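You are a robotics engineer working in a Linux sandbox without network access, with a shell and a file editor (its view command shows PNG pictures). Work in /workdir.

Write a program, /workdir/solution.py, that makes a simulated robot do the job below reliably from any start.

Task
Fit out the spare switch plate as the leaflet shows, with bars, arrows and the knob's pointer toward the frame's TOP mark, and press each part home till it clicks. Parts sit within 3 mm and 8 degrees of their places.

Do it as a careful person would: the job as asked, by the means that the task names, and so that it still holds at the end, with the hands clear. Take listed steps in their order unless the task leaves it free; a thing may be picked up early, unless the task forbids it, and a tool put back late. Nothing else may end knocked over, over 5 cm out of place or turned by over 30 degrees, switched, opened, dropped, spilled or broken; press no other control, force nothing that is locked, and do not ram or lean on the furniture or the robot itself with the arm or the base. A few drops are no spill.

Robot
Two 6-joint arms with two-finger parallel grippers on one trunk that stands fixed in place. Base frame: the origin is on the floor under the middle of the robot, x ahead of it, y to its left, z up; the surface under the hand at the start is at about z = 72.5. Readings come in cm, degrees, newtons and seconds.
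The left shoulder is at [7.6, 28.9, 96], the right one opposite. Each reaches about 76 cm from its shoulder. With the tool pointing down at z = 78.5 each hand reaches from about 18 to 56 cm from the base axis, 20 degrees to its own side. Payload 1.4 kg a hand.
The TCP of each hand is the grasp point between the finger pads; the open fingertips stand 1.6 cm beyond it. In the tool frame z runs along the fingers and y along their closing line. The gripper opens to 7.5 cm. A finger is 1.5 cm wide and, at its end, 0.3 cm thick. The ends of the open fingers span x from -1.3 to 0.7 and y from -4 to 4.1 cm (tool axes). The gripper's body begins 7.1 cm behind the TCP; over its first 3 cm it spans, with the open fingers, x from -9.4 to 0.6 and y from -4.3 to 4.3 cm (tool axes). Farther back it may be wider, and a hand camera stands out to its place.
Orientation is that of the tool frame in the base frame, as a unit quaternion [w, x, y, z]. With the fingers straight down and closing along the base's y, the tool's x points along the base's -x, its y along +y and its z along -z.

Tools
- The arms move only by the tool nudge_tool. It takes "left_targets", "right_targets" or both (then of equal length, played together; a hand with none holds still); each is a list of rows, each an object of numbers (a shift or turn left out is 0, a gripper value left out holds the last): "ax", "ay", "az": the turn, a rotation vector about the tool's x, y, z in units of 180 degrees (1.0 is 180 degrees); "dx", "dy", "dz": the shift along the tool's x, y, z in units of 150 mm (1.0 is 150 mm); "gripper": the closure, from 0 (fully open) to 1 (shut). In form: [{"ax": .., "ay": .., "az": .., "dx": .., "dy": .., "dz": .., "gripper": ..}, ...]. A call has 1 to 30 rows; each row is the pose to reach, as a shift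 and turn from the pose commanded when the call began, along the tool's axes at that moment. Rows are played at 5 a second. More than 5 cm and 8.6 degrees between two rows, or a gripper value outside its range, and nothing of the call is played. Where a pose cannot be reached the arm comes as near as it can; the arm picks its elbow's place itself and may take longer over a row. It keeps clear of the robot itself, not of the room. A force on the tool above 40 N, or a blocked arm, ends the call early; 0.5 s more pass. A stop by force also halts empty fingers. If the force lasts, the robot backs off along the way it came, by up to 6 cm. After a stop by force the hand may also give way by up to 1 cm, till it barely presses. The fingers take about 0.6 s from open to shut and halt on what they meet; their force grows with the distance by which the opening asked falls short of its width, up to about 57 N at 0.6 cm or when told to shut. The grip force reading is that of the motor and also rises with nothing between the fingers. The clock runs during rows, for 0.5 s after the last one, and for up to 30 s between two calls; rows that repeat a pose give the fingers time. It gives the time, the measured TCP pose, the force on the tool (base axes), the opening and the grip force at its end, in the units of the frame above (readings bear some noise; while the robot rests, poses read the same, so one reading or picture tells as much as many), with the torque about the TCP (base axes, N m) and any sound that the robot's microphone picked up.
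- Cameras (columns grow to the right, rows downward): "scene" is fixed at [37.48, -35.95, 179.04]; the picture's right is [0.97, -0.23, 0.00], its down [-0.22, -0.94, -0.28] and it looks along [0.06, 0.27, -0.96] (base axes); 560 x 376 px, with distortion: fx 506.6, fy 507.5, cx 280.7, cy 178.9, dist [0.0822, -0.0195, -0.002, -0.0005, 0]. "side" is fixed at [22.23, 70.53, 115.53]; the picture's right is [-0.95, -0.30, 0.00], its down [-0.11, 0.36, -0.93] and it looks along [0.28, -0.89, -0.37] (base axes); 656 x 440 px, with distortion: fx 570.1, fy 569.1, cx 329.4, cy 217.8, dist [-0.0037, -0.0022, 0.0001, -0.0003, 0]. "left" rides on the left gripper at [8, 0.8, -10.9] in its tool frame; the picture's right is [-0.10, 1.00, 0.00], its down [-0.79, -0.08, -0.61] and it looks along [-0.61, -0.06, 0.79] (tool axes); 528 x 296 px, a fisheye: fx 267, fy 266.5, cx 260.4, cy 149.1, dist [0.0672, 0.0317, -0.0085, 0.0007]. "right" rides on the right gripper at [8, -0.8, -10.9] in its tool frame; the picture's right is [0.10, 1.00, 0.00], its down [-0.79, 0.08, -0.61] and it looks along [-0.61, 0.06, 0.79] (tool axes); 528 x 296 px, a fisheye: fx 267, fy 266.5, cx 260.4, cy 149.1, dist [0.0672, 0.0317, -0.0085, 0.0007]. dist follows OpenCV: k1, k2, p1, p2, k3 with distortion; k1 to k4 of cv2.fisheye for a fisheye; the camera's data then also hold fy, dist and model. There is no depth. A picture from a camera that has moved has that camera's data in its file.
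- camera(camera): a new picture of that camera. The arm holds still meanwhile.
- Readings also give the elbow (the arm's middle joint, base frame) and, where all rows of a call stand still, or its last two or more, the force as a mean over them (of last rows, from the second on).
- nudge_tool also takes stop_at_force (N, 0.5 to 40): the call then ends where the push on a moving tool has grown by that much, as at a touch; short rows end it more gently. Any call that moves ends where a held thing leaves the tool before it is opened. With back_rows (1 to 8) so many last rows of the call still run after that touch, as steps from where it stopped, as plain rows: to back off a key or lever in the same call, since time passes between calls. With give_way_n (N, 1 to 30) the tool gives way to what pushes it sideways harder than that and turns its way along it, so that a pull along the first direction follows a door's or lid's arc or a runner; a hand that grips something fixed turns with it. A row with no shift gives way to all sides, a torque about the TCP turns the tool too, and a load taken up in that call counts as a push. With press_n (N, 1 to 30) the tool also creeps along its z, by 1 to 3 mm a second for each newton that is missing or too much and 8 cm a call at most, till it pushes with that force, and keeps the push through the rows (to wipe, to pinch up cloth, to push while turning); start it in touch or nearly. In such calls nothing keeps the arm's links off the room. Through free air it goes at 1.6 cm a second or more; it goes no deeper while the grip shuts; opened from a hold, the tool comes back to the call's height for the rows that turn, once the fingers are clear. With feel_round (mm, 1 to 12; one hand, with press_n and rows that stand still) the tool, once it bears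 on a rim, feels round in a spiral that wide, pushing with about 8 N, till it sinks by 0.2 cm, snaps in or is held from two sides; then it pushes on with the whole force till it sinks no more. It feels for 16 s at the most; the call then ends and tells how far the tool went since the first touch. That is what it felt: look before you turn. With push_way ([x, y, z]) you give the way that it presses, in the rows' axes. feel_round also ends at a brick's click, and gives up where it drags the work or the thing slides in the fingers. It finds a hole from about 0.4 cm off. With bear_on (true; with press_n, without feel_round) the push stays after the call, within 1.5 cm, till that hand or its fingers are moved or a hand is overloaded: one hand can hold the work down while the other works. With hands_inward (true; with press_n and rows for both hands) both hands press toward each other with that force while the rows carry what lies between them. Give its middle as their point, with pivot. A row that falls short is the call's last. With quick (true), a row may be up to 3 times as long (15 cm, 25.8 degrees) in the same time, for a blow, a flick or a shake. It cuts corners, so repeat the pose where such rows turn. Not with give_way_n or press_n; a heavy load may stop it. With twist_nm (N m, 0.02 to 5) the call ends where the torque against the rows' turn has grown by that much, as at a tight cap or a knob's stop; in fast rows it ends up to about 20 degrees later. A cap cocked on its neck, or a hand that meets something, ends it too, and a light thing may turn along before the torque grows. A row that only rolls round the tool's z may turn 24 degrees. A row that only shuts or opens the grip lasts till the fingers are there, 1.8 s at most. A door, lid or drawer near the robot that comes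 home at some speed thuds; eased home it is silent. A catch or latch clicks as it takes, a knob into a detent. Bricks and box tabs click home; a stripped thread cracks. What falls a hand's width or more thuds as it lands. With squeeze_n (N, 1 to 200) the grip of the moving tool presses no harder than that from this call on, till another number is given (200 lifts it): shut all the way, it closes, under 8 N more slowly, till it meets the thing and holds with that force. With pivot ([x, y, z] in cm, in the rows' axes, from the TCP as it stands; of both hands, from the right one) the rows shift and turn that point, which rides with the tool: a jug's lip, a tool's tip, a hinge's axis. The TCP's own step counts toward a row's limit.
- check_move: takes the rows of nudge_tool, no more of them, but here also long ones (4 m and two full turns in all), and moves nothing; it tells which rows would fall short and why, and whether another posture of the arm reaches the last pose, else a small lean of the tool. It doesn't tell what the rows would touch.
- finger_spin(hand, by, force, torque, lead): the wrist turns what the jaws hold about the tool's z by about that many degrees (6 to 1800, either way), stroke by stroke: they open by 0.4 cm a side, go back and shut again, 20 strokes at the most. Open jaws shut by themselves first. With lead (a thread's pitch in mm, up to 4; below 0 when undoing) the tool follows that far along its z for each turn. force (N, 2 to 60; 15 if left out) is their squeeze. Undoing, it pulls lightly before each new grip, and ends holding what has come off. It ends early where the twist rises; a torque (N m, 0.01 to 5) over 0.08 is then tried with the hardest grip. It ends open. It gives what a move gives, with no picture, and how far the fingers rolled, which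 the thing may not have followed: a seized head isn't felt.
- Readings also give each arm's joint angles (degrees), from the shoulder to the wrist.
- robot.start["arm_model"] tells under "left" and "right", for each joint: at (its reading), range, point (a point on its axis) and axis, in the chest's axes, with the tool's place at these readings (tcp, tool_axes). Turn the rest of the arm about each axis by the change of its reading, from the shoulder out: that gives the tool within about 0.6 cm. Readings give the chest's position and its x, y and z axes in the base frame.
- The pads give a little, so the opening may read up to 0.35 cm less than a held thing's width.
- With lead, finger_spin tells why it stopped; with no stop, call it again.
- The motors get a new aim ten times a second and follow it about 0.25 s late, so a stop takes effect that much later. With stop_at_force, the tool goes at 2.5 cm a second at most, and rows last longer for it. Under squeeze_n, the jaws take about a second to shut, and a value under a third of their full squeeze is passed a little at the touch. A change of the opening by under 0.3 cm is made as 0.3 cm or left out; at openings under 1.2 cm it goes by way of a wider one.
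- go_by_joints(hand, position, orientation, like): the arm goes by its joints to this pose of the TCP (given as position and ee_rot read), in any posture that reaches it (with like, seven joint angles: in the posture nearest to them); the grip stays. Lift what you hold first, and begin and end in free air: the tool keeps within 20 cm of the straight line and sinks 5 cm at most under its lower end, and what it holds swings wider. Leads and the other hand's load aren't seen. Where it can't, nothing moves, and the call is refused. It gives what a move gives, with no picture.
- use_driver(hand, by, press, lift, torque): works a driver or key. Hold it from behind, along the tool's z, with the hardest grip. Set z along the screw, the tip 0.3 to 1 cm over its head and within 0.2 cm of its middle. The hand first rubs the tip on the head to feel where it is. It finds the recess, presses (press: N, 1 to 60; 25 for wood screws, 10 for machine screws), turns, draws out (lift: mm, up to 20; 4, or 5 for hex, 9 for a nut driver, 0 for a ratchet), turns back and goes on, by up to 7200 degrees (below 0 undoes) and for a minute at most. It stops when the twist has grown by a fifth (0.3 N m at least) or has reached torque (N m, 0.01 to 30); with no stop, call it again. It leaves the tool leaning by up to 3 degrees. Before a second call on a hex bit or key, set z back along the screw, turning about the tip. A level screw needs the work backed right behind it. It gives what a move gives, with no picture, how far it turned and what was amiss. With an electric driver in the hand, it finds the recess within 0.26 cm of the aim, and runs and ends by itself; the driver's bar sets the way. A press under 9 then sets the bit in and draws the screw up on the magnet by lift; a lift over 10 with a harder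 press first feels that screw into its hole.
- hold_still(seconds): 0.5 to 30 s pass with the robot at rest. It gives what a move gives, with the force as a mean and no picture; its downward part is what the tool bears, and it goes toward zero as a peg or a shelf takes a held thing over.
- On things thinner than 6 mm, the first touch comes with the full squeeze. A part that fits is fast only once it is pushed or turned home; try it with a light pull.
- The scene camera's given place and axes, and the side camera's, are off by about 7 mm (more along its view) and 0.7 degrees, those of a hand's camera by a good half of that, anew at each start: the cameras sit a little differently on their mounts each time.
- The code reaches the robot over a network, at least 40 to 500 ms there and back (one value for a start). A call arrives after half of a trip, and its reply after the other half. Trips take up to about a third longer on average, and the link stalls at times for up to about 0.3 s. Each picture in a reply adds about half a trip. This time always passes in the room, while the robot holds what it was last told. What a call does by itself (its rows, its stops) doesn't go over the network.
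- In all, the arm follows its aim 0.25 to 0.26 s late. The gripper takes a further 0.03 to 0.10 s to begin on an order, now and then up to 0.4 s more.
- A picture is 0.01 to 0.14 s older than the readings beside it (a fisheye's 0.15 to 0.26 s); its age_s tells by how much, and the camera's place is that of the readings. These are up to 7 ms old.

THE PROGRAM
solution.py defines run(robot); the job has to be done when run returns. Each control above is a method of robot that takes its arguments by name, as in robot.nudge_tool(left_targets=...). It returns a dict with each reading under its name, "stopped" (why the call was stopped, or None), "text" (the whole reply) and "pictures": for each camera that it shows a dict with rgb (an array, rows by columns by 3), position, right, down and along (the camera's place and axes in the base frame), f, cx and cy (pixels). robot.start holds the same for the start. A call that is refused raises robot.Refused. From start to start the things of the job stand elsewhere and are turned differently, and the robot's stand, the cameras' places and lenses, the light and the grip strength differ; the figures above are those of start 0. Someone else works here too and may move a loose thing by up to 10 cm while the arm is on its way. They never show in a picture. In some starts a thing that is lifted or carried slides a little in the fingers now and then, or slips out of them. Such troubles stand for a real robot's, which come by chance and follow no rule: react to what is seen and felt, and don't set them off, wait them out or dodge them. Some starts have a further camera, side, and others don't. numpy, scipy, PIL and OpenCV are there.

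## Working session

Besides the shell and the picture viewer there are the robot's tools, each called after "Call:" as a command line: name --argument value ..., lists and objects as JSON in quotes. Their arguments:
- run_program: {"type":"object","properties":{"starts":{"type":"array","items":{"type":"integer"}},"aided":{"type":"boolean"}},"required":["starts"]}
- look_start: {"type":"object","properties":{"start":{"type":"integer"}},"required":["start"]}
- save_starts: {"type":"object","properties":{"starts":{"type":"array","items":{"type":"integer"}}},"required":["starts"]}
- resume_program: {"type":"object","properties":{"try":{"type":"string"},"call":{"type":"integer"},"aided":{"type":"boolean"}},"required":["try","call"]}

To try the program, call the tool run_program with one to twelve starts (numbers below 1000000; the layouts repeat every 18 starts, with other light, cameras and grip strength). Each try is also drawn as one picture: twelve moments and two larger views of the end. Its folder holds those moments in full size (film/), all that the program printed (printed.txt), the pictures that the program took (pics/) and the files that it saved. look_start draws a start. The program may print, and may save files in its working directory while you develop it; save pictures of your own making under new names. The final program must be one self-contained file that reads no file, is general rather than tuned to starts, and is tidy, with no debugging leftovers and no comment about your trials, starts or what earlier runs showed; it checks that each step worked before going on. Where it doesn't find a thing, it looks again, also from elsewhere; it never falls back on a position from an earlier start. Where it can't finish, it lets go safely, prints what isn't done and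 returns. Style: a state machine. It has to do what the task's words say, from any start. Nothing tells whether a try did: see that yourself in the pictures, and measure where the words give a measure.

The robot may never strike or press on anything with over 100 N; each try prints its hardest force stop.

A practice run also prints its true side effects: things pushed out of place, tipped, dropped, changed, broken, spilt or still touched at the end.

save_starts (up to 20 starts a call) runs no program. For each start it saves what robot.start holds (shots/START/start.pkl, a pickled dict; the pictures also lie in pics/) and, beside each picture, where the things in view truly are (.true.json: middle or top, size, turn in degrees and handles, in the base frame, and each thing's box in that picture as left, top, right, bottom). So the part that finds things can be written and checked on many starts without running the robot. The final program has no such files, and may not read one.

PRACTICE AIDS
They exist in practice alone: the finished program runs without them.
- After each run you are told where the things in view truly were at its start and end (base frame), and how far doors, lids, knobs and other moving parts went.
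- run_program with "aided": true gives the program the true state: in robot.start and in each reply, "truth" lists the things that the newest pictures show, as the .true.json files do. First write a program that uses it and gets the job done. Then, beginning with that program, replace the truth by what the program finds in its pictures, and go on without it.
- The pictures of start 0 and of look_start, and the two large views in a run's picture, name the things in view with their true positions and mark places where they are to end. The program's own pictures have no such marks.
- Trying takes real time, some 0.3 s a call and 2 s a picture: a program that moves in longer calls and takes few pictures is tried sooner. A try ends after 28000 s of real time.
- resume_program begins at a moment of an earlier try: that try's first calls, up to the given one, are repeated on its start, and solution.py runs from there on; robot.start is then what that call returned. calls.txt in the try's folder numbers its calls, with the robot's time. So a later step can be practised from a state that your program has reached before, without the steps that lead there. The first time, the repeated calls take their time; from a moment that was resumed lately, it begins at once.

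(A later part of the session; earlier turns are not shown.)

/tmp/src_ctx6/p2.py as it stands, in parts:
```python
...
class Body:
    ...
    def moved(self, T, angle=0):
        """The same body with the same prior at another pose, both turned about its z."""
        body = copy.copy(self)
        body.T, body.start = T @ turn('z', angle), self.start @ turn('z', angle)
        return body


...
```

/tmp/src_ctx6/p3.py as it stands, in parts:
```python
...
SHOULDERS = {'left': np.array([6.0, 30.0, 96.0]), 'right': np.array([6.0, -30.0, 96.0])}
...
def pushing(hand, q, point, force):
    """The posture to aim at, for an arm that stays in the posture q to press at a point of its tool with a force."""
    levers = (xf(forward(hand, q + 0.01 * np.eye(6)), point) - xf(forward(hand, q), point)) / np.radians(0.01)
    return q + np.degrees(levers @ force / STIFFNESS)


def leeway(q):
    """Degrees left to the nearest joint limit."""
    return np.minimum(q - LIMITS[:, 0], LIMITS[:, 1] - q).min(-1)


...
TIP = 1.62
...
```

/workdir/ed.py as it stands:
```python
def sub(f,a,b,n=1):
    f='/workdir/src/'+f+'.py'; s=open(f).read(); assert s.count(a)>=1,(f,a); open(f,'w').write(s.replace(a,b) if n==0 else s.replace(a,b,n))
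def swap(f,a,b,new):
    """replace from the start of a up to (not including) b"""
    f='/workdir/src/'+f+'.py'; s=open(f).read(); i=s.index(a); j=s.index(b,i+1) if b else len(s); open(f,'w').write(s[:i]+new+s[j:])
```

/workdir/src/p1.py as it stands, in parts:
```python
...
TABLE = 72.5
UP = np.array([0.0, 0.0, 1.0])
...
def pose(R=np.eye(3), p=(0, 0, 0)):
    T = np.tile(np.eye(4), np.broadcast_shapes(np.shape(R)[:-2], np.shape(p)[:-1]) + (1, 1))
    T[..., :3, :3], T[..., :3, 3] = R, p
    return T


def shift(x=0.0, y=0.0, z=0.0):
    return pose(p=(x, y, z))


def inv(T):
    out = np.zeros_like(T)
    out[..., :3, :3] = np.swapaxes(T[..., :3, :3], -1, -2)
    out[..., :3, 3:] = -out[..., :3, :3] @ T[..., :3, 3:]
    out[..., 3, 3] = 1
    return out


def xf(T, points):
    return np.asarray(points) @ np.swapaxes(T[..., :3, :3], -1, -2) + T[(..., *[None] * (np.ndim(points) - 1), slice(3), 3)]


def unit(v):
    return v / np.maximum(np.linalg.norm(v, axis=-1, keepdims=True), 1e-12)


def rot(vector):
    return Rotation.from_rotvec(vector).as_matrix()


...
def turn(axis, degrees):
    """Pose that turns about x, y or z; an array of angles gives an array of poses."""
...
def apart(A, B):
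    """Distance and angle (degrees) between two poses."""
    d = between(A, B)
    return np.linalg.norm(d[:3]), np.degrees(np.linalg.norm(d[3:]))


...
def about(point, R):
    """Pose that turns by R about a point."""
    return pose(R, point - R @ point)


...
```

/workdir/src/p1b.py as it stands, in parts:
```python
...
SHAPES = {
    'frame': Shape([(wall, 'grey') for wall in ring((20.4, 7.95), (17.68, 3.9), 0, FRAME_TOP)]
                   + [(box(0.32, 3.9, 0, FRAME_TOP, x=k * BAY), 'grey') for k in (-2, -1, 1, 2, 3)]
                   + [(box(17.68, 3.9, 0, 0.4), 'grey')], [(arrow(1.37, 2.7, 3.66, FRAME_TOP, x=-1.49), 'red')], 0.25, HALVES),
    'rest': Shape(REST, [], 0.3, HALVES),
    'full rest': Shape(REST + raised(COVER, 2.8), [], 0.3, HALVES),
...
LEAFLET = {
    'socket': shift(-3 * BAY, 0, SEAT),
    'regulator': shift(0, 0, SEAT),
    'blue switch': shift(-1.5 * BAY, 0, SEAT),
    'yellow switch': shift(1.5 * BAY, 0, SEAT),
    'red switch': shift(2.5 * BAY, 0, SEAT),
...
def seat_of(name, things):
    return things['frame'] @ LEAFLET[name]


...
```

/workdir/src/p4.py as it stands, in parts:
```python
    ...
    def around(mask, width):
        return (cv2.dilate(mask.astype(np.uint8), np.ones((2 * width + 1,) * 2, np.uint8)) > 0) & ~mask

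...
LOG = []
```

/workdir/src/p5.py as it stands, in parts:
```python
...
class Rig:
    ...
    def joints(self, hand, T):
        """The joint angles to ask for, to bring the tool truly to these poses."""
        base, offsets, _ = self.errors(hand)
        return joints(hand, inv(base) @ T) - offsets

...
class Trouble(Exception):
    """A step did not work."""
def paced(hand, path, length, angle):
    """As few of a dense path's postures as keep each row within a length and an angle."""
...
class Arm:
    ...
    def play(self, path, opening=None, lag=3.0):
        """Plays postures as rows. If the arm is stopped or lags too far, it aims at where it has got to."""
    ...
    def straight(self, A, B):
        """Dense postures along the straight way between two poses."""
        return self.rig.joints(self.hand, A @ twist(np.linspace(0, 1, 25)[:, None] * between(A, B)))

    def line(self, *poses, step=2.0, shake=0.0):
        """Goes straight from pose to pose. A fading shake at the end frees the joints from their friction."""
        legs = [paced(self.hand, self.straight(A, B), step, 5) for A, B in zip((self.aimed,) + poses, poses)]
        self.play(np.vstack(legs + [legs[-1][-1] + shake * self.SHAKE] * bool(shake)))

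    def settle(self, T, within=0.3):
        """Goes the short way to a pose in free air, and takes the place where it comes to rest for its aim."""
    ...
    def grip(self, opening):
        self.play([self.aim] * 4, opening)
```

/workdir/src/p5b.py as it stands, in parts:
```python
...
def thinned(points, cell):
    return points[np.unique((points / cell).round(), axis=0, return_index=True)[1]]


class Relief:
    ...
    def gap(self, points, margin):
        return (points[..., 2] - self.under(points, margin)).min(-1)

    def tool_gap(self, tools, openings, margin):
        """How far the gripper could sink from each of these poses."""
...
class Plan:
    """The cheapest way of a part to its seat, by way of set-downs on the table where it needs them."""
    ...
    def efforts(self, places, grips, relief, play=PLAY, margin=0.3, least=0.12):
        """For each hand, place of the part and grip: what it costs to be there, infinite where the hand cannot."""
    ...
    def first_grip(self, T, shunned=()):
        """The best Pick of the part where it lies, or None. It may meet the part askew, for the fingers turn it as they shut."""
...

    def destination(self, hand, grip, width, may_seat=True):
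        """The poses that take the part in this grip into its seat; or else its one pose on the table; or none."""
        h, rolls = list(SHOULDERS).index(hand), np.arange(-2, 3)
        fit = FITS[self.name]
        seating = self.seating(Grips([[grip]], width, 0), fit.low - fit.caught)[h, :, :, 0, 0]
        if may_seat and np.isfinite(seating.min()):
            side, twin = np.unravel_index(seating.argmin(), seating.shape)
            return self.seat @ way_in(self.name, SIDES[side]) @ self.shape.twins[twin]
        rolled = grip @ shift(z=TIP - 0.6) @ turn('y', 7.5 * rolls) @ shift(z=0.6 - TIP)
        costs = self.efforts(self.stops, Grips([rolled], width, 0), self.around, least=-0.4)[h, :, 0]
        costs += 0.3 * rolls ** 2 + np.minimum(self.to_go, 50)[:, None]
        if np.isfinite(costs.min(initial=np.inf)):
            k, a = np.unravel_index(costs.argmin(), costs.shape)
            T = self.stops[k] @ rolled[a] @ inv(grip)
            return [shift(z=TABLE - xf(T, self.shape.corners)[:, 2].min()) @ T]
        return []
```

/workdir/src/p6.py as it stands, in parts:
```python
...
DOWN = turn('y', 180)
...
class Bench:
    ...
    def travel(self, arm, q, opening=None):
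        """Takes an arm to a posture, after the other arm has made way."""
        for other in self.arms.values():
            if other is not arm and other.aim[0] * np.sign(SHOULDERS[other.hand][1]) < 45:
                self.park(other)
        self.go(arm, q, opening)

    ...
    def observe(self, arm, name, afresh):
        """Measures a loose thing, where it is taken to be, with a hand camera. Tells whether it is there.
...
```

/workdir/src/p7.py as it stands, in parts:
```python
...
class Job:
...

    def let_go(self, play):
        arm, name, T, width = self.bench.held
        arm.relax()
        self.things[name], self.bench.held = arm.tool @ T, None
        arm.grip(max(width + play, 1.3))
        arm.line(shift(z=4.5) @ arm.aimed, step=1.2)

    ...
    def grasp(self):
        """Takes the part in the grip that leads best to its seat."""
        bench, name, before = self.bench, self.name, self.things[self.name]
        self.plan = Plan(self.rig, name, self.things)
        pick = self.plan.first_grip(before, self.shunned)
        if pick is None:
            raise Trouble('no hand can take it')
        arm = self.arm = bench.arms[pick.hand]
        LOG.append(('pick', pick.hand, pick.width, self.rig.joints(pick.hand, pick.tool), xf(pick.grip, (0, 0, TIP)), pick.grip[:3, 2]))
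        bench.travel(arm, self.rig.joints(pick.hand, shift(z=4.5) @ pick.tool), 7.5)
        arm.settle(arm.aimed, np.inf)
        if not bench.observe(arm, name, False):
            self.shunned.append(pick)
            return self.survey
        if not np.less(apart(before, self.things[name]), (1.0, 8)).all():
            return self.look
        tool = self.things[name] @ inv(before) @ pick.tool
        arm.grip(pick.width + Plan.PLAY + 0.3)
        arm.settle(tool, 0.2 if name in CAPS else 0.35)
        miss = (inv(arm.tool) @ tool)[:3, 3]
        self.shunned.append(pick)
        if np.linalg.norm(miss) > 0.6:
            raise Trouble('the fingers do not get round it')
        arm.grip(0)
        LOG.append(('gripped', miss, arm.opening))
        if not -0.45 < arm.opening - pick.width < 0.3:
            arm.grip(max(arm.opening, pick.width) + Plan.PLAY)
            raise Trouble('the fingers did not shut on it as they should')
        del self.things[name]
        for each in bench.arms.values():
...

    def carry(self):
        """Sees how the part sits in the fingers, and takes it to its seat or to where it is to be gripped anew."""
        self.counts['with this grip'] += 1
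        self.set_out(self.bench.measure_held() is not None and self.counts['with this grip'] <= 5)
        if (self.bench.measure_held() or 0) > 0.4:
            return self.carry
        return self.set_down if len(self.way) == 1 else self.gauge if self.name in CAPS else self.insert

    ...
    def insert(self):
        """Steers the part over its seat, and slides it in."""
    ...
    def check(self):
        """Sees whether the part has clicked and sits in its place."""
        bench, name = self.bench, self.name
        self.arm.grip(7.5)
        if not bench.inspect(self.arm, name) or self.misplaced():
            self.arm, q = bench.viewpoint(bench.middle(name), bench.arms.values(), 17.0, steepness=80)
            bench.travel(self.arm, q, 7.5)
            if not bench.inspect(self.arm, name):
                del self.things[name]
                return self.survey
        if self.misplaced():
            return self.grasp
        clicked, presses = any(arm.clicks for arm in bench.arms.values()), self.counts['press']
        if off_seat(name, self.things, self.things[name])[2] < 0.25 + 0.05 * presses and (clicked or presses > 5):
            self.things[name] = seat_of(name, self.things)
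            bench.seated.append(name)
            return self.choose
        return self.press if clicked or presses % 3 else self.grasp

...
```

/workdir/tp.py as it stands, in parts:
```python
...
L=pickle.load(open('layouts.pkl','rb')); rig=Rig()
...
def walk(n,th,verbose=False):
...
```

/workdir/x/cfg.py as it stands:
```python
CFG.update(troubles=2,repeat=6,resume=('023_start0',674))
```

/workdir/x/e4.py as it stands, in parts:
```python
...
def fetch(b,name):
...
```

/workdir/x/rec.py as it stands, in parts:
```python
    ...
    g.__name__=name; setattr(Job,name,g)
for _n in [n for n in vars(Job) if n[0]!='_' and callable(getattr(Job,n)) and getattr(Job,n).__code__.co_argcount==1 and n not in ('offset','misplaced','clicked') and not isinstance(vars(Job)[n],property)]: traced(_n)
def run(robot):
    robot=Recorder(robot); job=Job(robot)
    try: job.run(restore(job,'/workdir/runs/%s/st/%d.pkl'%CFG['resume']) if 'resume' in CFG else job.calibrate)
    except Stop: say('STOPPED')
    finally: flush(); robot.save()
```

```bash
cd /workdir && cat > /tmp/e.py <<'EOF'
import sys; sys.path.insert(0,'/workdir')
from ed import *
sub('p5b',"    def destination(self",'''    def drag(self, T):
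        """The hand whose shut fingertips can draw the part to where it is best taken, their first pose, and the shift; or None."""
        outline, middle = xf(T, thinned(self.shape.edge, 0.5)), xf(T, self.shape.centre)
        shifts = np.array([turn('z', angle)[:3, 0] * length for angle in range(0, 360, 15) for length in (4, 8, 13, 18, 24)])
        steps = np.linspace(0.2, 1, 9)[:, None, None] * shifts
        free = (self.around.gap(outline + steps[:, :, None], 0.4) > -0.1).all(0) & (middle[0] + shifts[:, 0] < max(middle[0], 60))
        shifts, steps = shifts[free], steps[:, free]
        taking = [self.efforts(pose(p=shifts) @ about(middle, rot(angle * UP)) @ T, self.grips, self.around) for angle in (0, 0.5, 1)]
        taking = np.minimum((taking + self.grips.costs + self.onward[:, None, None]).min((1, 3, 4)), 30).mean(0)
        yaw, tilt, pitch = np.mgrid[-180:180:15, -60:61:10, -20:41:10].reshape(3, -1)
        tools = shift(*middle[:2], outline[:, 2].max()) @ turn('z', yaw) @ turn('x', tilt) @ turn('y', -pitch) @ DOWN @ shift(z=-TIP)
        options = []
        for hand in SHOULDERS:
            ease = np.minimum(leeway(self.rig.joints(hand, tools)), 14) + 14 * -tools[:, 2, 2]
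            ease[self.everything.tool_gap(tools, 0, 0.3) < -0.45] = 0
            for tool in tools[[k for k in np.argsort(-ease)[:25] if ease[k] > 12]]:
                poses = pose(p=steps) @ tool
                slack = leeway(self.rig.joints(hand, np.concatenate([poses, 0 * poses[:1] + tool]))).min(0)
                clear = (self.around.tool_gap(poses.reshape(-1, 4, 4), 0, 0.6).reshape(steps.shape[:2]) > 0.3).all(0)
                costs = taking + 0.15 * np.linalg.norm(shifts, axis=1) + np.maximum(12 - slack, 0) ** 2 / 30 + 3 * tool[2, 2]
                options += [(costs[k], hand, tool, shifts[k]) for k in np.flatnonzero(clear & (slack > 4))]
        return min(options, key=lambda option: option[0])[1:] if options else None

    def destination(self''')
swap('p7',"        if pick is None:","        arm.grip(pick.width",'''        if (pick is None or len(self.shunned) % 4 == 3) and name != 'cover' and self.lies_on_table():
            return self.fetch
        if pick is None:
            raise Trouble('no hand can take it')
        arm = self.arm = bench.arms[pick.hand]
        LOG.append(('pick', pick.hand, pick.width, self.rig.joints(pick.hand, pick.tool), xf(pick.grip, (0, 0, TIP)), pick.grip[:3, 2]))
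        self.shunned.append(pick)
        tool = self.approach(pick.tool)
        if tool is None:
            return self.look if name in self.things else self.survey
''')
sub('p7',"""        self.shunned.append(pick)
        if np.linalg.norm(miss)""","""        if np.linalg.norm(miss)""")
sub('p7',"bench, name, before = self.bench, self.name, self.things[self.name]","bench, name = self.bench, self.name")
sub('p7',"first_grip(before,","first_grip(self.things[name],")
sub('p7',"    def let_go(",'''    def lies_on_table(self):
        return xf(self.things[self.name], SHAPES[self.name].corners)[:, 2].min() < TABLE + 0.4

    def approach(self, tool):
        """Hovers over a pose at the part and looks again. Gives that pose as corrected, or None if the part has been moved."""
        before = self.things[self.name]
        self.bench.travel(self.arm, self.rig.joints(self.arm.hand, shift(z=4.5) @ tool), 7.5)
        self.arm.settle(self.arm.aimed, np.inf)
        if self.bench.observe(self.arm, self.name, False) and np.less(apart(before, self.things[self.name]), (1.0, 8)).all():
            return self.things[self.name] @ inv(before) @ tool

    def let_go(''')
sub('p7',"    def carry(self):",'''    def fetch(self):
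        """Draws a part that cannot be taken where it lies to a better place, with the fingertips on its top."""
        drag, self.shunned = self.plan.drag(self.things[self.name]), []
        if drag is None:
            raise Trouble('no hand can reach it')
        hand, tool, way = drag
        arm = self.arm = self.bench.arms[hand]
        LOG.append(('drag', hand, self.rig.joints(hand, tool), way))
        tool = self.approach(pose(p=-0.4 * unit(way)) @ tool)
        if tool is not None:
            arm.grip(0)
            arm.settle(shift(z=1.2) @ tool)
            arm.line(tool, step=0.5)
            postures = paced(hand, arm.straight(tool, pose(p=way) @ tool), 0.7, 3)
            aims = [pushing(hand, q, TIP * UP, -3 * UP) for q in [arm.aim, *postures]]
            arm.play(np.vstack([np.linspace(arm.aim, aims[0], 6), aims]), lag=np.inf)
            LOG.append(('dragged', (arm.tool - tool)[:3, 3], arm.reply[hand + '_contact_force']))
            self.things[self.name] = shift(*(arm.tool - tool)[:2, 3]) @ self.things[self.name]
            arm.line(shift(z=4.5) @ arm.tool, step=1.0)
        return self.look if self.name in self.things else self.survey

    def carry(self):''')
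EOF
python3 /tmp/e.py; sed -i "s/('offset','misplaced'/('offset','lies_on_table','misplaced'/" x/rec.py; cat > t16.py <<'EOF'
exec(open('tp.py').read().split("if __name__")[0]); np.set_printoptions(precision=1,suppress=True)
for i,n in ((2,'yellow switch'),(2,'blank'),(7,'knob'),(13,'red switch'),(11,'blue switch'),(15,'guard')):
    th=dict(L[i])
    for m in LEAFLET:
        if m==n: break
        th[m]=seat_of(m,th)
    for k in range(3):
        t=time.time(); p=Plan(rig,n,th); d=p.drag(th[n])
        if d is None: print(i,n,'none'); break
        th[n]=pose(p=d[2])@th[n]; o=walk(n,dict(th))[0]; print(i,n,d[0],joints(d[0],d[1]),d[2],o,round(time.time()-t))
        if '!' not in o: break
EOF
python3 t16.py
```

```text
Traceback (most recent call last):
  File "/workdir/t16.py", line 8, in <module>
    t=time.time(); p=Plan(rig,n,th); d=p.drag(th[n])
                                       ~~~~~~^^^^^^^
  File "/workdir/src/p5b.py", line 190, in drag
    taking = np.minimum((taking + self.grips.costs + self.onward[:, None, None]).min((1, 3, 4)), 30).mean(0)
                         ~~~~~~~~~~~~~~~~~~~~~~~~~~^~~~~~~~~~~~~~~~~~~~~~~~~~~~
ValueError: operands could not be broadcast together with shapes (3,2,5,32,48) (2,1,1,32,48) 
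```

```bash
cd /workdir && python3 - <<'EOF'
from ed import *
sub('p5b',"self.onward[:, None, None]).min((1, 3, 4))","self.onward[:, None]).min((1, 3, 4))")
sub('p5b',"max(middle[0], 60))","max(middle[0] + 0.1, 60))")
sub('p5b',"for angle in range(0, 360, 15) for length","for angle in range(0, 360, 10) for length")
sub('p5b',"        shifts, steps = shifts[free], steps[:, free]\n","        if not free.any():\n            return None\n        shifts, steps = shifts[free], steps[:, free]\n")
EOF
python3 t16.py
```

```text
2 yellow switch left [ -5.6  79.3  39.5  21.3   3.6 -94.3] [-4.2 23.6  0. ] yellow switch(72,45) l4.5~27[41/3>-37/0]c22 l4.5[0/0>0/0] 3
2 blank left [-17.6  80.5  39.1  12.9  10.8 -69. ] [-23.6  -4.2   0. ] blank(48,4) l4.5[11/0>12/0]c25 l4.5[40/0>-37/0] l4.5[0/0>0/0] 3
7 knob left [-28.6  81.9  42.7   5.8  12.1  71.7] [-22.6  -8.2   0. ] knob(48,-5) l2.4[-7/0>-7/0]c11 4
13 red switch left [-17.3  73.7  51.2  15.1   1.5 -91.7] [-17.7   3.1   0. ] red switch(50,9) l3.6[0/3>0/4]c20 l4.5[47/0>-37/0] 3
11 blue switch right [ 19.4  69.4  53.7  27.3   5.3 -99.2] [-7.9 -1.4  0. ] blue switch(61,-13) l4.5[48/0>-37/0]c13 2
15 guard right [  9.2  72.8  42.4  38.6  10.4 -67. ] [-7.9 -1.4  0. ] guard(59,-22) r0.5[15/0>15/0]c15 l0.5[0/0>0/0] 2
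```

```bash
cd /workdir && ls && wc -l src/* && cat go.sh build.sh && cat x/rec.py && ls runs | tail -5
```

```text
__pycache__
base0.py
build.sh
cam8.pkl
camposes.pkl
colstat.py
dev.py
devfit.py
ed.py
f1.py
f2.py
f3.py
finger.npy
fit_fingers.py
gb.pkl
gb.py
geo.py
go.sh
kin_test.py
ks.py
lag.py
lag2.py
layouts.pkl
leaf.py
mkframes.py
mo.py
mont.py
mont2.py
mounts.pkl
o1.txt
o2.txt
off.py
pics
pr.py
runs
scenecam.pkl
shots
show.py
solution.py
src
start0
t1.py
t10.py
t11.py
t12.py
t13.py
t14.py
t15.py
t16.py
t2.py
t3.py
t4.py
t5.py
t6.py
t7.py
t8.py
t9.py
tp.py
tq.py
v
x
  220 src/p1.py
  119 src/p1b.py
  241 src/p2.py
  101 src/p3.py
  208 src/p4.py
  155 src/p5.py
  222 src/p5b.py
  280 src/p6.py
  295 src/p7.py
 1841 total
#!/bin/bash
# go.sh "python dict items for CFG"
cd /workdir; echo "CFG.update($1)" > x/cfg.py; ./build.sh x/rec.py x/cfg.py; date
#!/bin/bash
# build.sh [extra files]: solution.py = src/p*.py + extras
cd /workdir; cat $(ls src/p*.py | LC_ALL=C sort) "$@" > solution.py; python3 -m py_compile solution.py && wc -l solution.py

import pickle, time, os
np.set_printoptions(precision=2,suppress=True,linewidth=200)
S6=np.array([1,1,1,57.3,57.3,57.3])
def flush():
    rc=[l for l in LOG if l[0]=='recheck']
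    if rc: print('    recheck',' '.join(f'{l[1]}:{l[2]}/{l[3]}' for l in sorted(rc,key=lambda l:l[2])[:4]))
    for l in LOG:
        if l[0]!='recheck': print('   ',*l)
    LOG.clear()
def say(*a): flush(); print(*a)
class Recorder:
    """dev only"""
    def __init__(s,robot): s.r=robot; s.start=robot.start; s.Refused=robot.Refused; s.n=0; s.log=[]; s.t=robot.start['t']
    def __getattr__(s,n):
        def call(**kw):
            r=getattr(s.r,n)(**kw); s.n+=1; s.log.append((n,kw,{k:v for k,v in r.items() if k!='pictures'})); s.t=r.get('t',s.t)
            odd={k:v for k,v in r.items() if k not in('t','pictures','text','stopped') and not k.startswith(('left_','right_','chest')) and 'joints allow' not in k and k!='stops so far'}
            if odd and n!='camera': LOG.append(('ODD',s.n,odd))
            return r
        return call
    def save(s): pickle.dump(s.log,open('rec.pkl','wb'))
def bright(img): return (np.clip(img[...,::-1]/255*1.4,0,1)**.75*255).astype(np.uint8)
def overlay(view,items,scale=2):
    im=cv2.resize(bright(view.image),None,fx=scale,fy=scale,interpolation=cv2.INTER_CUBIC); scene=[(s,inv(view.T)@T) for s,T in items]
    for i,(sh,T) in enumerate(scene):
        idx,n=visible_edges(view,scene,i,.3)
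        for u in view.project(xf(T,sh.edge[idx])): cv2.circle(im,tuple(np.round(((u+.5)*scale-.5)*8).astype(int)),5,(0,255,0) if i==0 else (0,0,255),-1,cv2.LINE_AA,3)
    return im
_refine=Bench.refine
def refine(s,arm,view,bodies,*a,**k):
    g=_refine(s,arm,view,bodies,*a,**k); cv2.imwrite(f'o{s.robot.n:04d}.jpg',overlay(view,[(b.shape,b.T) for b in bodies])[:470,150:900]); return g
Bench.refine=refine
_hv=Bench.hand_view
def hand_view(s,arm): s.last=_hv(s,arm); return s.last
Bench.hand_view=hand_view
_mh=Bench.measure_held
def measure_held(s):
    try: return _mh(s)
    finally: cv2.imwrite(f'o{s.robot.n:04d}.jpg',overlay(s.last,[(SHAPES[s.held.name],s.held.arm.tool@s.held.T)])[:470,150:900])
Bench.measure_held=measure_held
def keep(job,state):
    b=job.bench; h=b.held and (b.held.arm.hand,)+tuple(b.held[1:]); os.makedirs('st',exist_ok=True)
    pickle.dump(dict(things=b.things,seated=b.seated,tc=b.table_colours,se=b.scene_error,rig=b.rig.__dict__,held=h,aims={k:a.aim for k,a in b.arms.items()},n=b.robot.n,state=state,
        name=job.name,arm=job.arm and job.arm.hand,way=job.way,counts=job.counts,shunned=[tuple(p) for p in job.shunned]),open(f'st/{b.robot.n}.pkl','wb'))
def restore(job,path):
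    d=pickle.load(open(path,'rb')); b=job.bench; b.things.update(d['things']); b.seated,b.table_colours,b.scene_error=d['seated'],d['tc'],d['se']; b.rig.__dict__.update(d['rig'])
    h=d['held']; b.held=h and Held(b.arms[h[0]],*h[1:]); b.robot.n=d['n']
    for k,a in b.arms.items(): a.aim=d['aims'][k]
    job.name,job.arm,job.way,job.counts,job.shunned=d['name'],b.arms.get(d['arm']),d['way'],d['counts'],[Pick(*p) for p in d['shunned']]
    if job.name and h: job.plan=Plan(b.rig,job.name,b.things)
    return getattr(job,d['state'])
def werr(A,B):
    """B relative to A in world axes"""
    return np.r_[B[:3,3]-A[:3,3],np.degrees(rotvec(B[:3,:3]@A[:3,:3].T))]
class Stop(Exception): pass
CFG={}
def traced(name):
    f=getattr(Job,name)
    def g(s):
        say(f'[{s.bench.robot.n} t={s.bench.robot.t:.0f} cpu={time.process_time():.0f}] {s.name} {name}'); keep(s,name)
        if name=='recover':
            CFG['troubles']=CFG.get('troubles',99)-1
            if CFG['troubles']<0: raise Stop
        if (s.name,name)==CFG.get('until') or s.counts[name]>CFG.get('repeat',99): raise Stop
        try: return f(s)
        finally: flush()
    g.__name__=name; setattr(Job,name,g)
for _n in [n for n in vars(Job) if n[0]!='_' and callable(getattr(Job,n)) and getattr(Job,n).__code__.co_argcount==1 and n not in ('offset','lies_on_table','misplaced','clicked') and not isinstance(vars(Job)[n],property)]: traced(_n)
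def run(robot):
    robot=Recorder(robot); job=Job(robot)
    try: job.run(restore(job,'/workdir/runs/%s/st/%d.pkl'%CFG['resume']) if 'resume' in CFG else job.calibrate)
    except Stop: say('STOPPED')
    finally: flush(); robot.save()
023_start0
024_start0
025_start0
026_start0
027_start0
```

```bash
cd /workdir && cat src/p7*
```

```text
# ---------------------------------------------------------------- the job

class Job:
    """The state machine. Each state is a method that gives the next one."""
    PATIENCE = 20

    def __init__(self, robot):
        self.bench = Bench(robot)
        self.rig, self.things = self.bench.rig, self.bench.things
        self.name = self.arm = self.plan = self.way = None
        self.counts, self.shunned = collections.Counter(), []
        self.troubles = Trouble, robot.Refused, np.linalg.LinAlgError

    def run(self, state):
        while state:
            self.counts[state.__name__] += 1
            try:
                state = state() if self.counts[state.__name__] <= self.PATIENCE else self.finish()
            except self.troubles as trouble:
                print(f'{self.name or "setting up"}: {trouble}')
                state = self.recover

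    def find_all(self, parking):
        for arm in self.bench.arms.values():
            self.bench.park(arm, parking)
        view = self.bench.scene_view()
        self.bench.recheck(view)
        locate(view, THINGS, self.things, any_side=self.name is not None)
        return view

    def lies_on_table(self):
        return xf(self.things[self.name], SHAPES[self.name].corners)[:, 2].min() < TABLE + 0.4

    def approach(self, tool):
        """Hovers over a pose at the part and looks again. Gives that pose as corrected, or None if the part has been moved."""
        before = self.things[self.name]
        self.bench.travel(self.arm, self.rig.joints(self.arm.hand, shift(z=4.5) @ tool), 7.5)
        self.arm.settle(self.arm.aimed, np.inf)
        if self.bench.observe(self.arm, self.name, False) and np.less(apart(before, self.things[self.name]), (1.0, 8)).all():
            return self.things[self.name] @ inv(before) @ tool

    def let_go(self, play):
        arm, name, T, width = self.bench.held
        arm.relax()
        self.things[name], self.bench.held = arm.tool @ T, None
        arm.grip(max(width + play, 1.3))
        arm.line(shift(z=4.5) @ arm.aimed, step=1.2)

    def set_out(self, may_seat):
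        """Takes the held part to above its seat, or else to above a place on the table."""
        arm, _, T, width = self.bench.held
        self.way = self.plan.destination(arm.hand, inv(T), width, may_seat)
        if not len(self.way):
            raise Trouble('it can be put down nowhere')
        self.bench.travel(arm, self.rig.joints(arm.hand, shift(z=2.0) @ self.way[0] @ inv(T)))

    def hover(self, T):
        """Steers the held part to a pose above its seat. Tells whether both were seen there."""
        self.bench.watch(self.arm)
        self.arm.settle(T @ inv(self.bench.held.T))
        return self.bench.watch(self.arm)

    def offset(self):
        """Where the held part is seen to be, from its seat."""
        self.bench.watch(self.arm)
        LOG.append(('seen', off_seat(self.name, self.things, self.arm.tool @ self.bench.held.T) * [1, 1, 1, 57.3, 57.3, 57.3], self.arm.reply[self.arm.hand + '_contact_force']))
        return off_seat(self.name, self.things, self.arm.tool @ self.bench.held.T)[:3]

    def misplaced(self):
        """Whether the part, as last seen, is beside its seat or askew in it."""
        off = off_seat(self.name, self.things, self.things[self.name])
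        tilt, yaw, height = np.degrees(np.hypot(*off[3:5])), np.degrees(abs(off[5])), max(off[2], 0)
        return np.hypot(*off[:2]) > 0.3 + 0.1 * height or tilt > 7 + 5 * height or yaw > 6 or height > FITS[self.name].caught + 0.3

    # the states

    def calibrate(self):
        """Finds the things, and learns the errors of both arms from the frame."""
        bench = self.bench
        for arm in bench.arms.values():
            bench.measure_mount(arm)
        view = self.find_all(1 - self.counts['calibrate'] % 2)
        if 'frame' not in self.things:
            raise Trouble('the frame is not to be seen')
        bench.level_scene(view)
        for hand, arm in bench.arms.items():
            side = np.sign(SHOULDERS[hand][1])
            if sum(bench.sight_frame(arm, side * heading, steep) for heading, steep in ((-80, 50), (-20, 60), (30, 70), (-40, 35))) < 2:
                del self.things['frame']
                raise Trouble(f'the {hand} camera does not find the frame')
        return self.choose

    def choose(self):
        """Takes the leaflet's next part."""
        self.name = next((name for name in LEAFLET if name not in self.bench.seated), None)
        self.counts, self.shunned = collections.Counter(), []
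        return self.survey if self.name else self.finish

    def survey(self):
        """Looks over the table, and searches for whatever is no longer where it was."""
        self.bench.recheck(self.bench.scene_view())
        if set(THINGS) - set(self.things):
            self.find_all(0)
        if self.name not in self.things:
            self.find_all(1)
        return self.look if self.name in self.things else self.sweep

    def sweep(self):
        """Searches the table with the hand cameras."""
        bench = self.bench
        for y, x in [(y, x) for k, y in enumerate(range(-45, 46, 18)) for x in (32, 50, 68)[::(-1) ** k]]:
            arm, q = bench.viewpoint(np.array([x, y, TABLE]), bench.arms.values(), 27.0)
            bench.travel(arm, q, 7.5)
            locate(bench.hand_view(arm), THINGS, self.things, (x - 11, x + 11, y - 11, y + 11), True)
            if self.name in self.things:
                return self.look
        raise Trouble('it is not to be found')

    def look(self):
        """Measures the part from close by."""
        arm, q = self.bench.viewpoint(self.bench.middle(self.name), self.bench.arms.values())
        self.bench.travel(arm, q, 7.5)
        if self.bench.observe(arm, self.name, True):
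            return self.grasp
        return self.sweep if self.counts['survey'] % 3 == 0 else self.survey

    def grasp(self):
        """Takes the part in the grip that leads best to its seat."""
        bench, name = self.bench, self.name
        self.plan = Plan(self.rig, name, self.things)
        pick = self.plan.first_grip(self.things[name], self.shunned)
        if (pick is None or len(self.shunned) % 4 == 3) and name != 'cover' and self.lies_on_table():
            return self.fetch
        if pick is None:
            raise Trouble('no hand can take it')
        arm = self.arm = bench.arms[pick.hand]
        LOG.append(('pick', pick.hand, pick.width, self.rig.joints(pick.hand, pick.tool), xf(pick.grip, (0, 0, TIP)), pick.grip[:3, 2]))
        self.shunned.append(pick)
        tool = self.approach(pick.tool)
        if tool is None:
            return self.look if name in self.things else self.survey
        arm.grip(pick.width + Plan.PLAY + 0.3)
        arm.settle(tool, 0.2 if name in CAPS else 0.35)
        miss = (inv(arm.tool) @ tool)[:3, 3]
        if np.linalg.norm(miss) > 0.6:
            raise Trouble('the fingers do not get round it')
        arm.grip(0)
        LOG.append(('gripped', miss, arm.opening))
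        if not -0.45 < arm.opening - pick.width < 0.3:
            arm.grip(max(arm.opening, pick.width) + Plan.PLAY)
            raise Trouble('the fingers did not shut on it as they should')
        del self.things[name]
        for each in bench.arms.values():
            each.clicks = 0
        bench.held = Held(arm, name, pose(p=miss * (1, 0, 1)) @ inv(pick.grip), arm.opening)
        arm.line(shift(z=4.5) @ arm.aimed, step=1.0)
        self.shunned.pop()
        self.counts['with this grip'] = 0
        return self.carry

    def fetch(self):
        """Draws a part that cannot be taken where it lies to a better place, with the fingertips on its top."""
        drag, self.shunned = self.plan.drag(self.things[self.name]), []
        if drag is None:
            raise Trouble('no hand can reach it')
        hand, tool, way = drag
        arm = self.arm = self.bench.arms[hand]
        LOG.append(('drag', hand, self.rig.joints(hand, tool), way))
        tool = self.approach(pose(p=-0.4 * unit(way)) @ tool)
        if tool is not None:
            arm.grip(0)
            arm.settle(shift(z=1.2) @ tool)
            arm.line(tool, step=0.5)
            postures = paced(hand, arm.straight(tool, pose(p=way) @ tool), 0.7, 3)
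            aims = [pushing(hand, q, TIP * UP, -3 * UP) for q in [arm.aim, *postures]]
            arm.play(np.vstack([np.linspace(arm.aim, aims[0], 6), aims]), lag=np.inf)
            LOG.append(('dragged', (arm.tool - tool)[:3, 3], arm.reply[hand + '_contact_force']))
            self.things[self.name] = shift(*(arm.tool - tool)[:2, 3]) @ self.things[self.name]
            arm.line(shift(z=4.5) @ arm.tool, step=1.0)
        return self.look if self.name in self.things else self.survey

    def carry(self):
        """Sees how the part sits in the fingers, and takes it to its seat or to where it is to be gripped anew."""
        self.counts['with this grip'] += 1
        self.set_out(self.bench.measure_held() is not None and self.counts['with this grip'] <= 5)
        if (self.bench.measure_held() or 0) > 0.4:
            return self.carry
        return self.set_down if len(self.way) == 1 else self.gauge if self.name in CAPS else self.insert

    def set_down(self):
        """Puts the part on the table."""
        tool, shape = self.way[0] @ inv(self.bench.held.T), SHAPES[self.name]
        self.arm.line(shift(z=0.8) @ tool, step=1.0)
        self.arm.line(shift(z=-0.6) @ tool, step=0.4)
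        self.let_go(Plan.PLAY)
        self.things[self.name] = at_rest(shape, self.things[self.name])
        self.shunned = []
        return self.look

    def gauge(self):
        """Rests a small part on the rim of its seat, to feel how far from the camera it sits in the fingers."""
        bench, arm, level = self.bench, self.arm, pose(self.way[-1, :3, :3], self.way[0, :3, 3])
        if not self.hover(level):
            return self.carry
        arm.line(shift(z=-2.5) @ level @ inv(bench.held.T), step=0.4)
        error = self.offset()[2] - FITS[self.name].rim
        sight = bench.held.T[:3, 3] - self.rig.errors(arm.hand)[2][:3, 3]
        bench.held = bench.held._replace(T=pose(p=-sight * np.clip(error, -0.5, 0.5) / (arm.tool[2, :3] @ sight)) @ bench.held.T)
        arm.line(level @ inv(bench.held.T), self.way[0] @ inv(bench.held.T), step=1.0)
        return self.insert

    def insert(self):
        """Steers the part over its seat, and slides it in."""
        bench, arm = self.bench, self.arm
        if not self.hover(self.way[0]):
            return self.carry
        LOG.append(('hover', between(self.way[0], arm.tool @ bench.held.T) * [1, 1, 1, 57.3, 57.3, 57.3]))
        arm.line(self.way[1] @ inv(bench.held.T), step=0.35)
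        LOG.append(('on', off_seat(self.name, self.things, arm.tool @ bench.held.T) * [1, 1, 1, 57.3, 57.3, 57.3], arm.reply[arm.hand + '_contact_force']))
        arm.line(*self.way[2:] @ inv(bench.held.T), step=0.35 if len(self.way) < 5 else 0.7)
        x, y, z = self.offset()
        if z < FITS[self.name].caught and np.hypot(x, y) < 0.7:
            self.let_go(0.6)
            return self.check if arm.clicks else self.press
        arm.line(shift(z=2.5) @ arm.tool, step=0.8)
        return self.carry

    def press(self):
        """Presses the part home with the fingertips."""
        bench, name, fit = self.bench, self.name, FITS[self.name]
        arm, tool, touch = bench.fingertips(name)
        self.arm = arm
        LOG.append(('tips', arm.hand, self.rig.joints(arm.hand, tool)))
        bench.travel(arm, self.rig.joints(arm.hand, shift(z=4.0) @ tool), max(fit.opening, 4.5))
        if not (bench.inspect(arm, name) or self.counts['check']) or self.misplaced():
            return self.check
        arm.grip(fit.opening)
        arm.line(shift(z=-0.3) @ tool, step=0.8)
        arm.press(touch, PRESS)
        arm.line(shift(z=4.0) @ tool, step=1.2)
        return self.check

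    def check(self):
        """Sees whether the part has clicked and sits in its place."""
        bench, name = self.bench, self.name
        self.arm.grip(7.5)
        if not bench.inspect(self.arm, name) or self.misplaced():
            self.arm, q = bench.viewpoint(bench.middle(name), bench.arms.values(), 17.0, steepness=80)
            bench.travel(self.arm, q, 7.5)
            if not bench.inspect(self.arm, name):
                del self.things[name]
                return self.survey
        if self.misplaced():
            return self.grasp
        clicked, presses = any(arm.clicks for arm in bench.arms.values()), self.counts['press']
        if off_seat(name, self.things, self.things[name])[2] < 0.25 + 0.05 * presses and (clicked or presses > 5):
            self.things[name] = seat_of(name, self.things)
            bench.seated.append(name)
            return self.choose
        return self.press if clicked or presses % 3 else self.grasp

    def recover(self):
        """Gets clear after a step that failed."""
        bench = self.bench
        if bench.held:
            bench.held.arm.grip(0)
            if bench.held.arm.opening < 0.2:
                bench.held = None
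        for arm in bench.arms.values():
            if arm.tool[2, 3] < TABLE + 9:
                arm.line(shift(z=4.0) @ arm.aimed, step=1.0)
        if bench.held or not self.name:
            return self.carry if bench.held else self.calibrate
        at_seat = self.name in self.things and not self.misplaced()
        return self.press if at_seat else self.survey

    def finish(self):
        """Puts down whatever is held, takes the hands clear, and tells what is not done."""
        with contextlib.suppress(*self.troubles):
            if self.bench.held:
                self.set_out(False)
                self.set_down()
        for arm in self.bench.arms.values():
            with contextlib.suppress(*self.troubles):
                arm.grip(7.5)
                self.bench.park(arm)
        left = [name for name in LEAFLET if name not in self.bench.seated]
        print('Not fitted: ' + ', '.join(left) if left else 'The switch plate is fitted out.')


def run(robot):
    job = Job(robot)
    job.run(job.calibrate)
```

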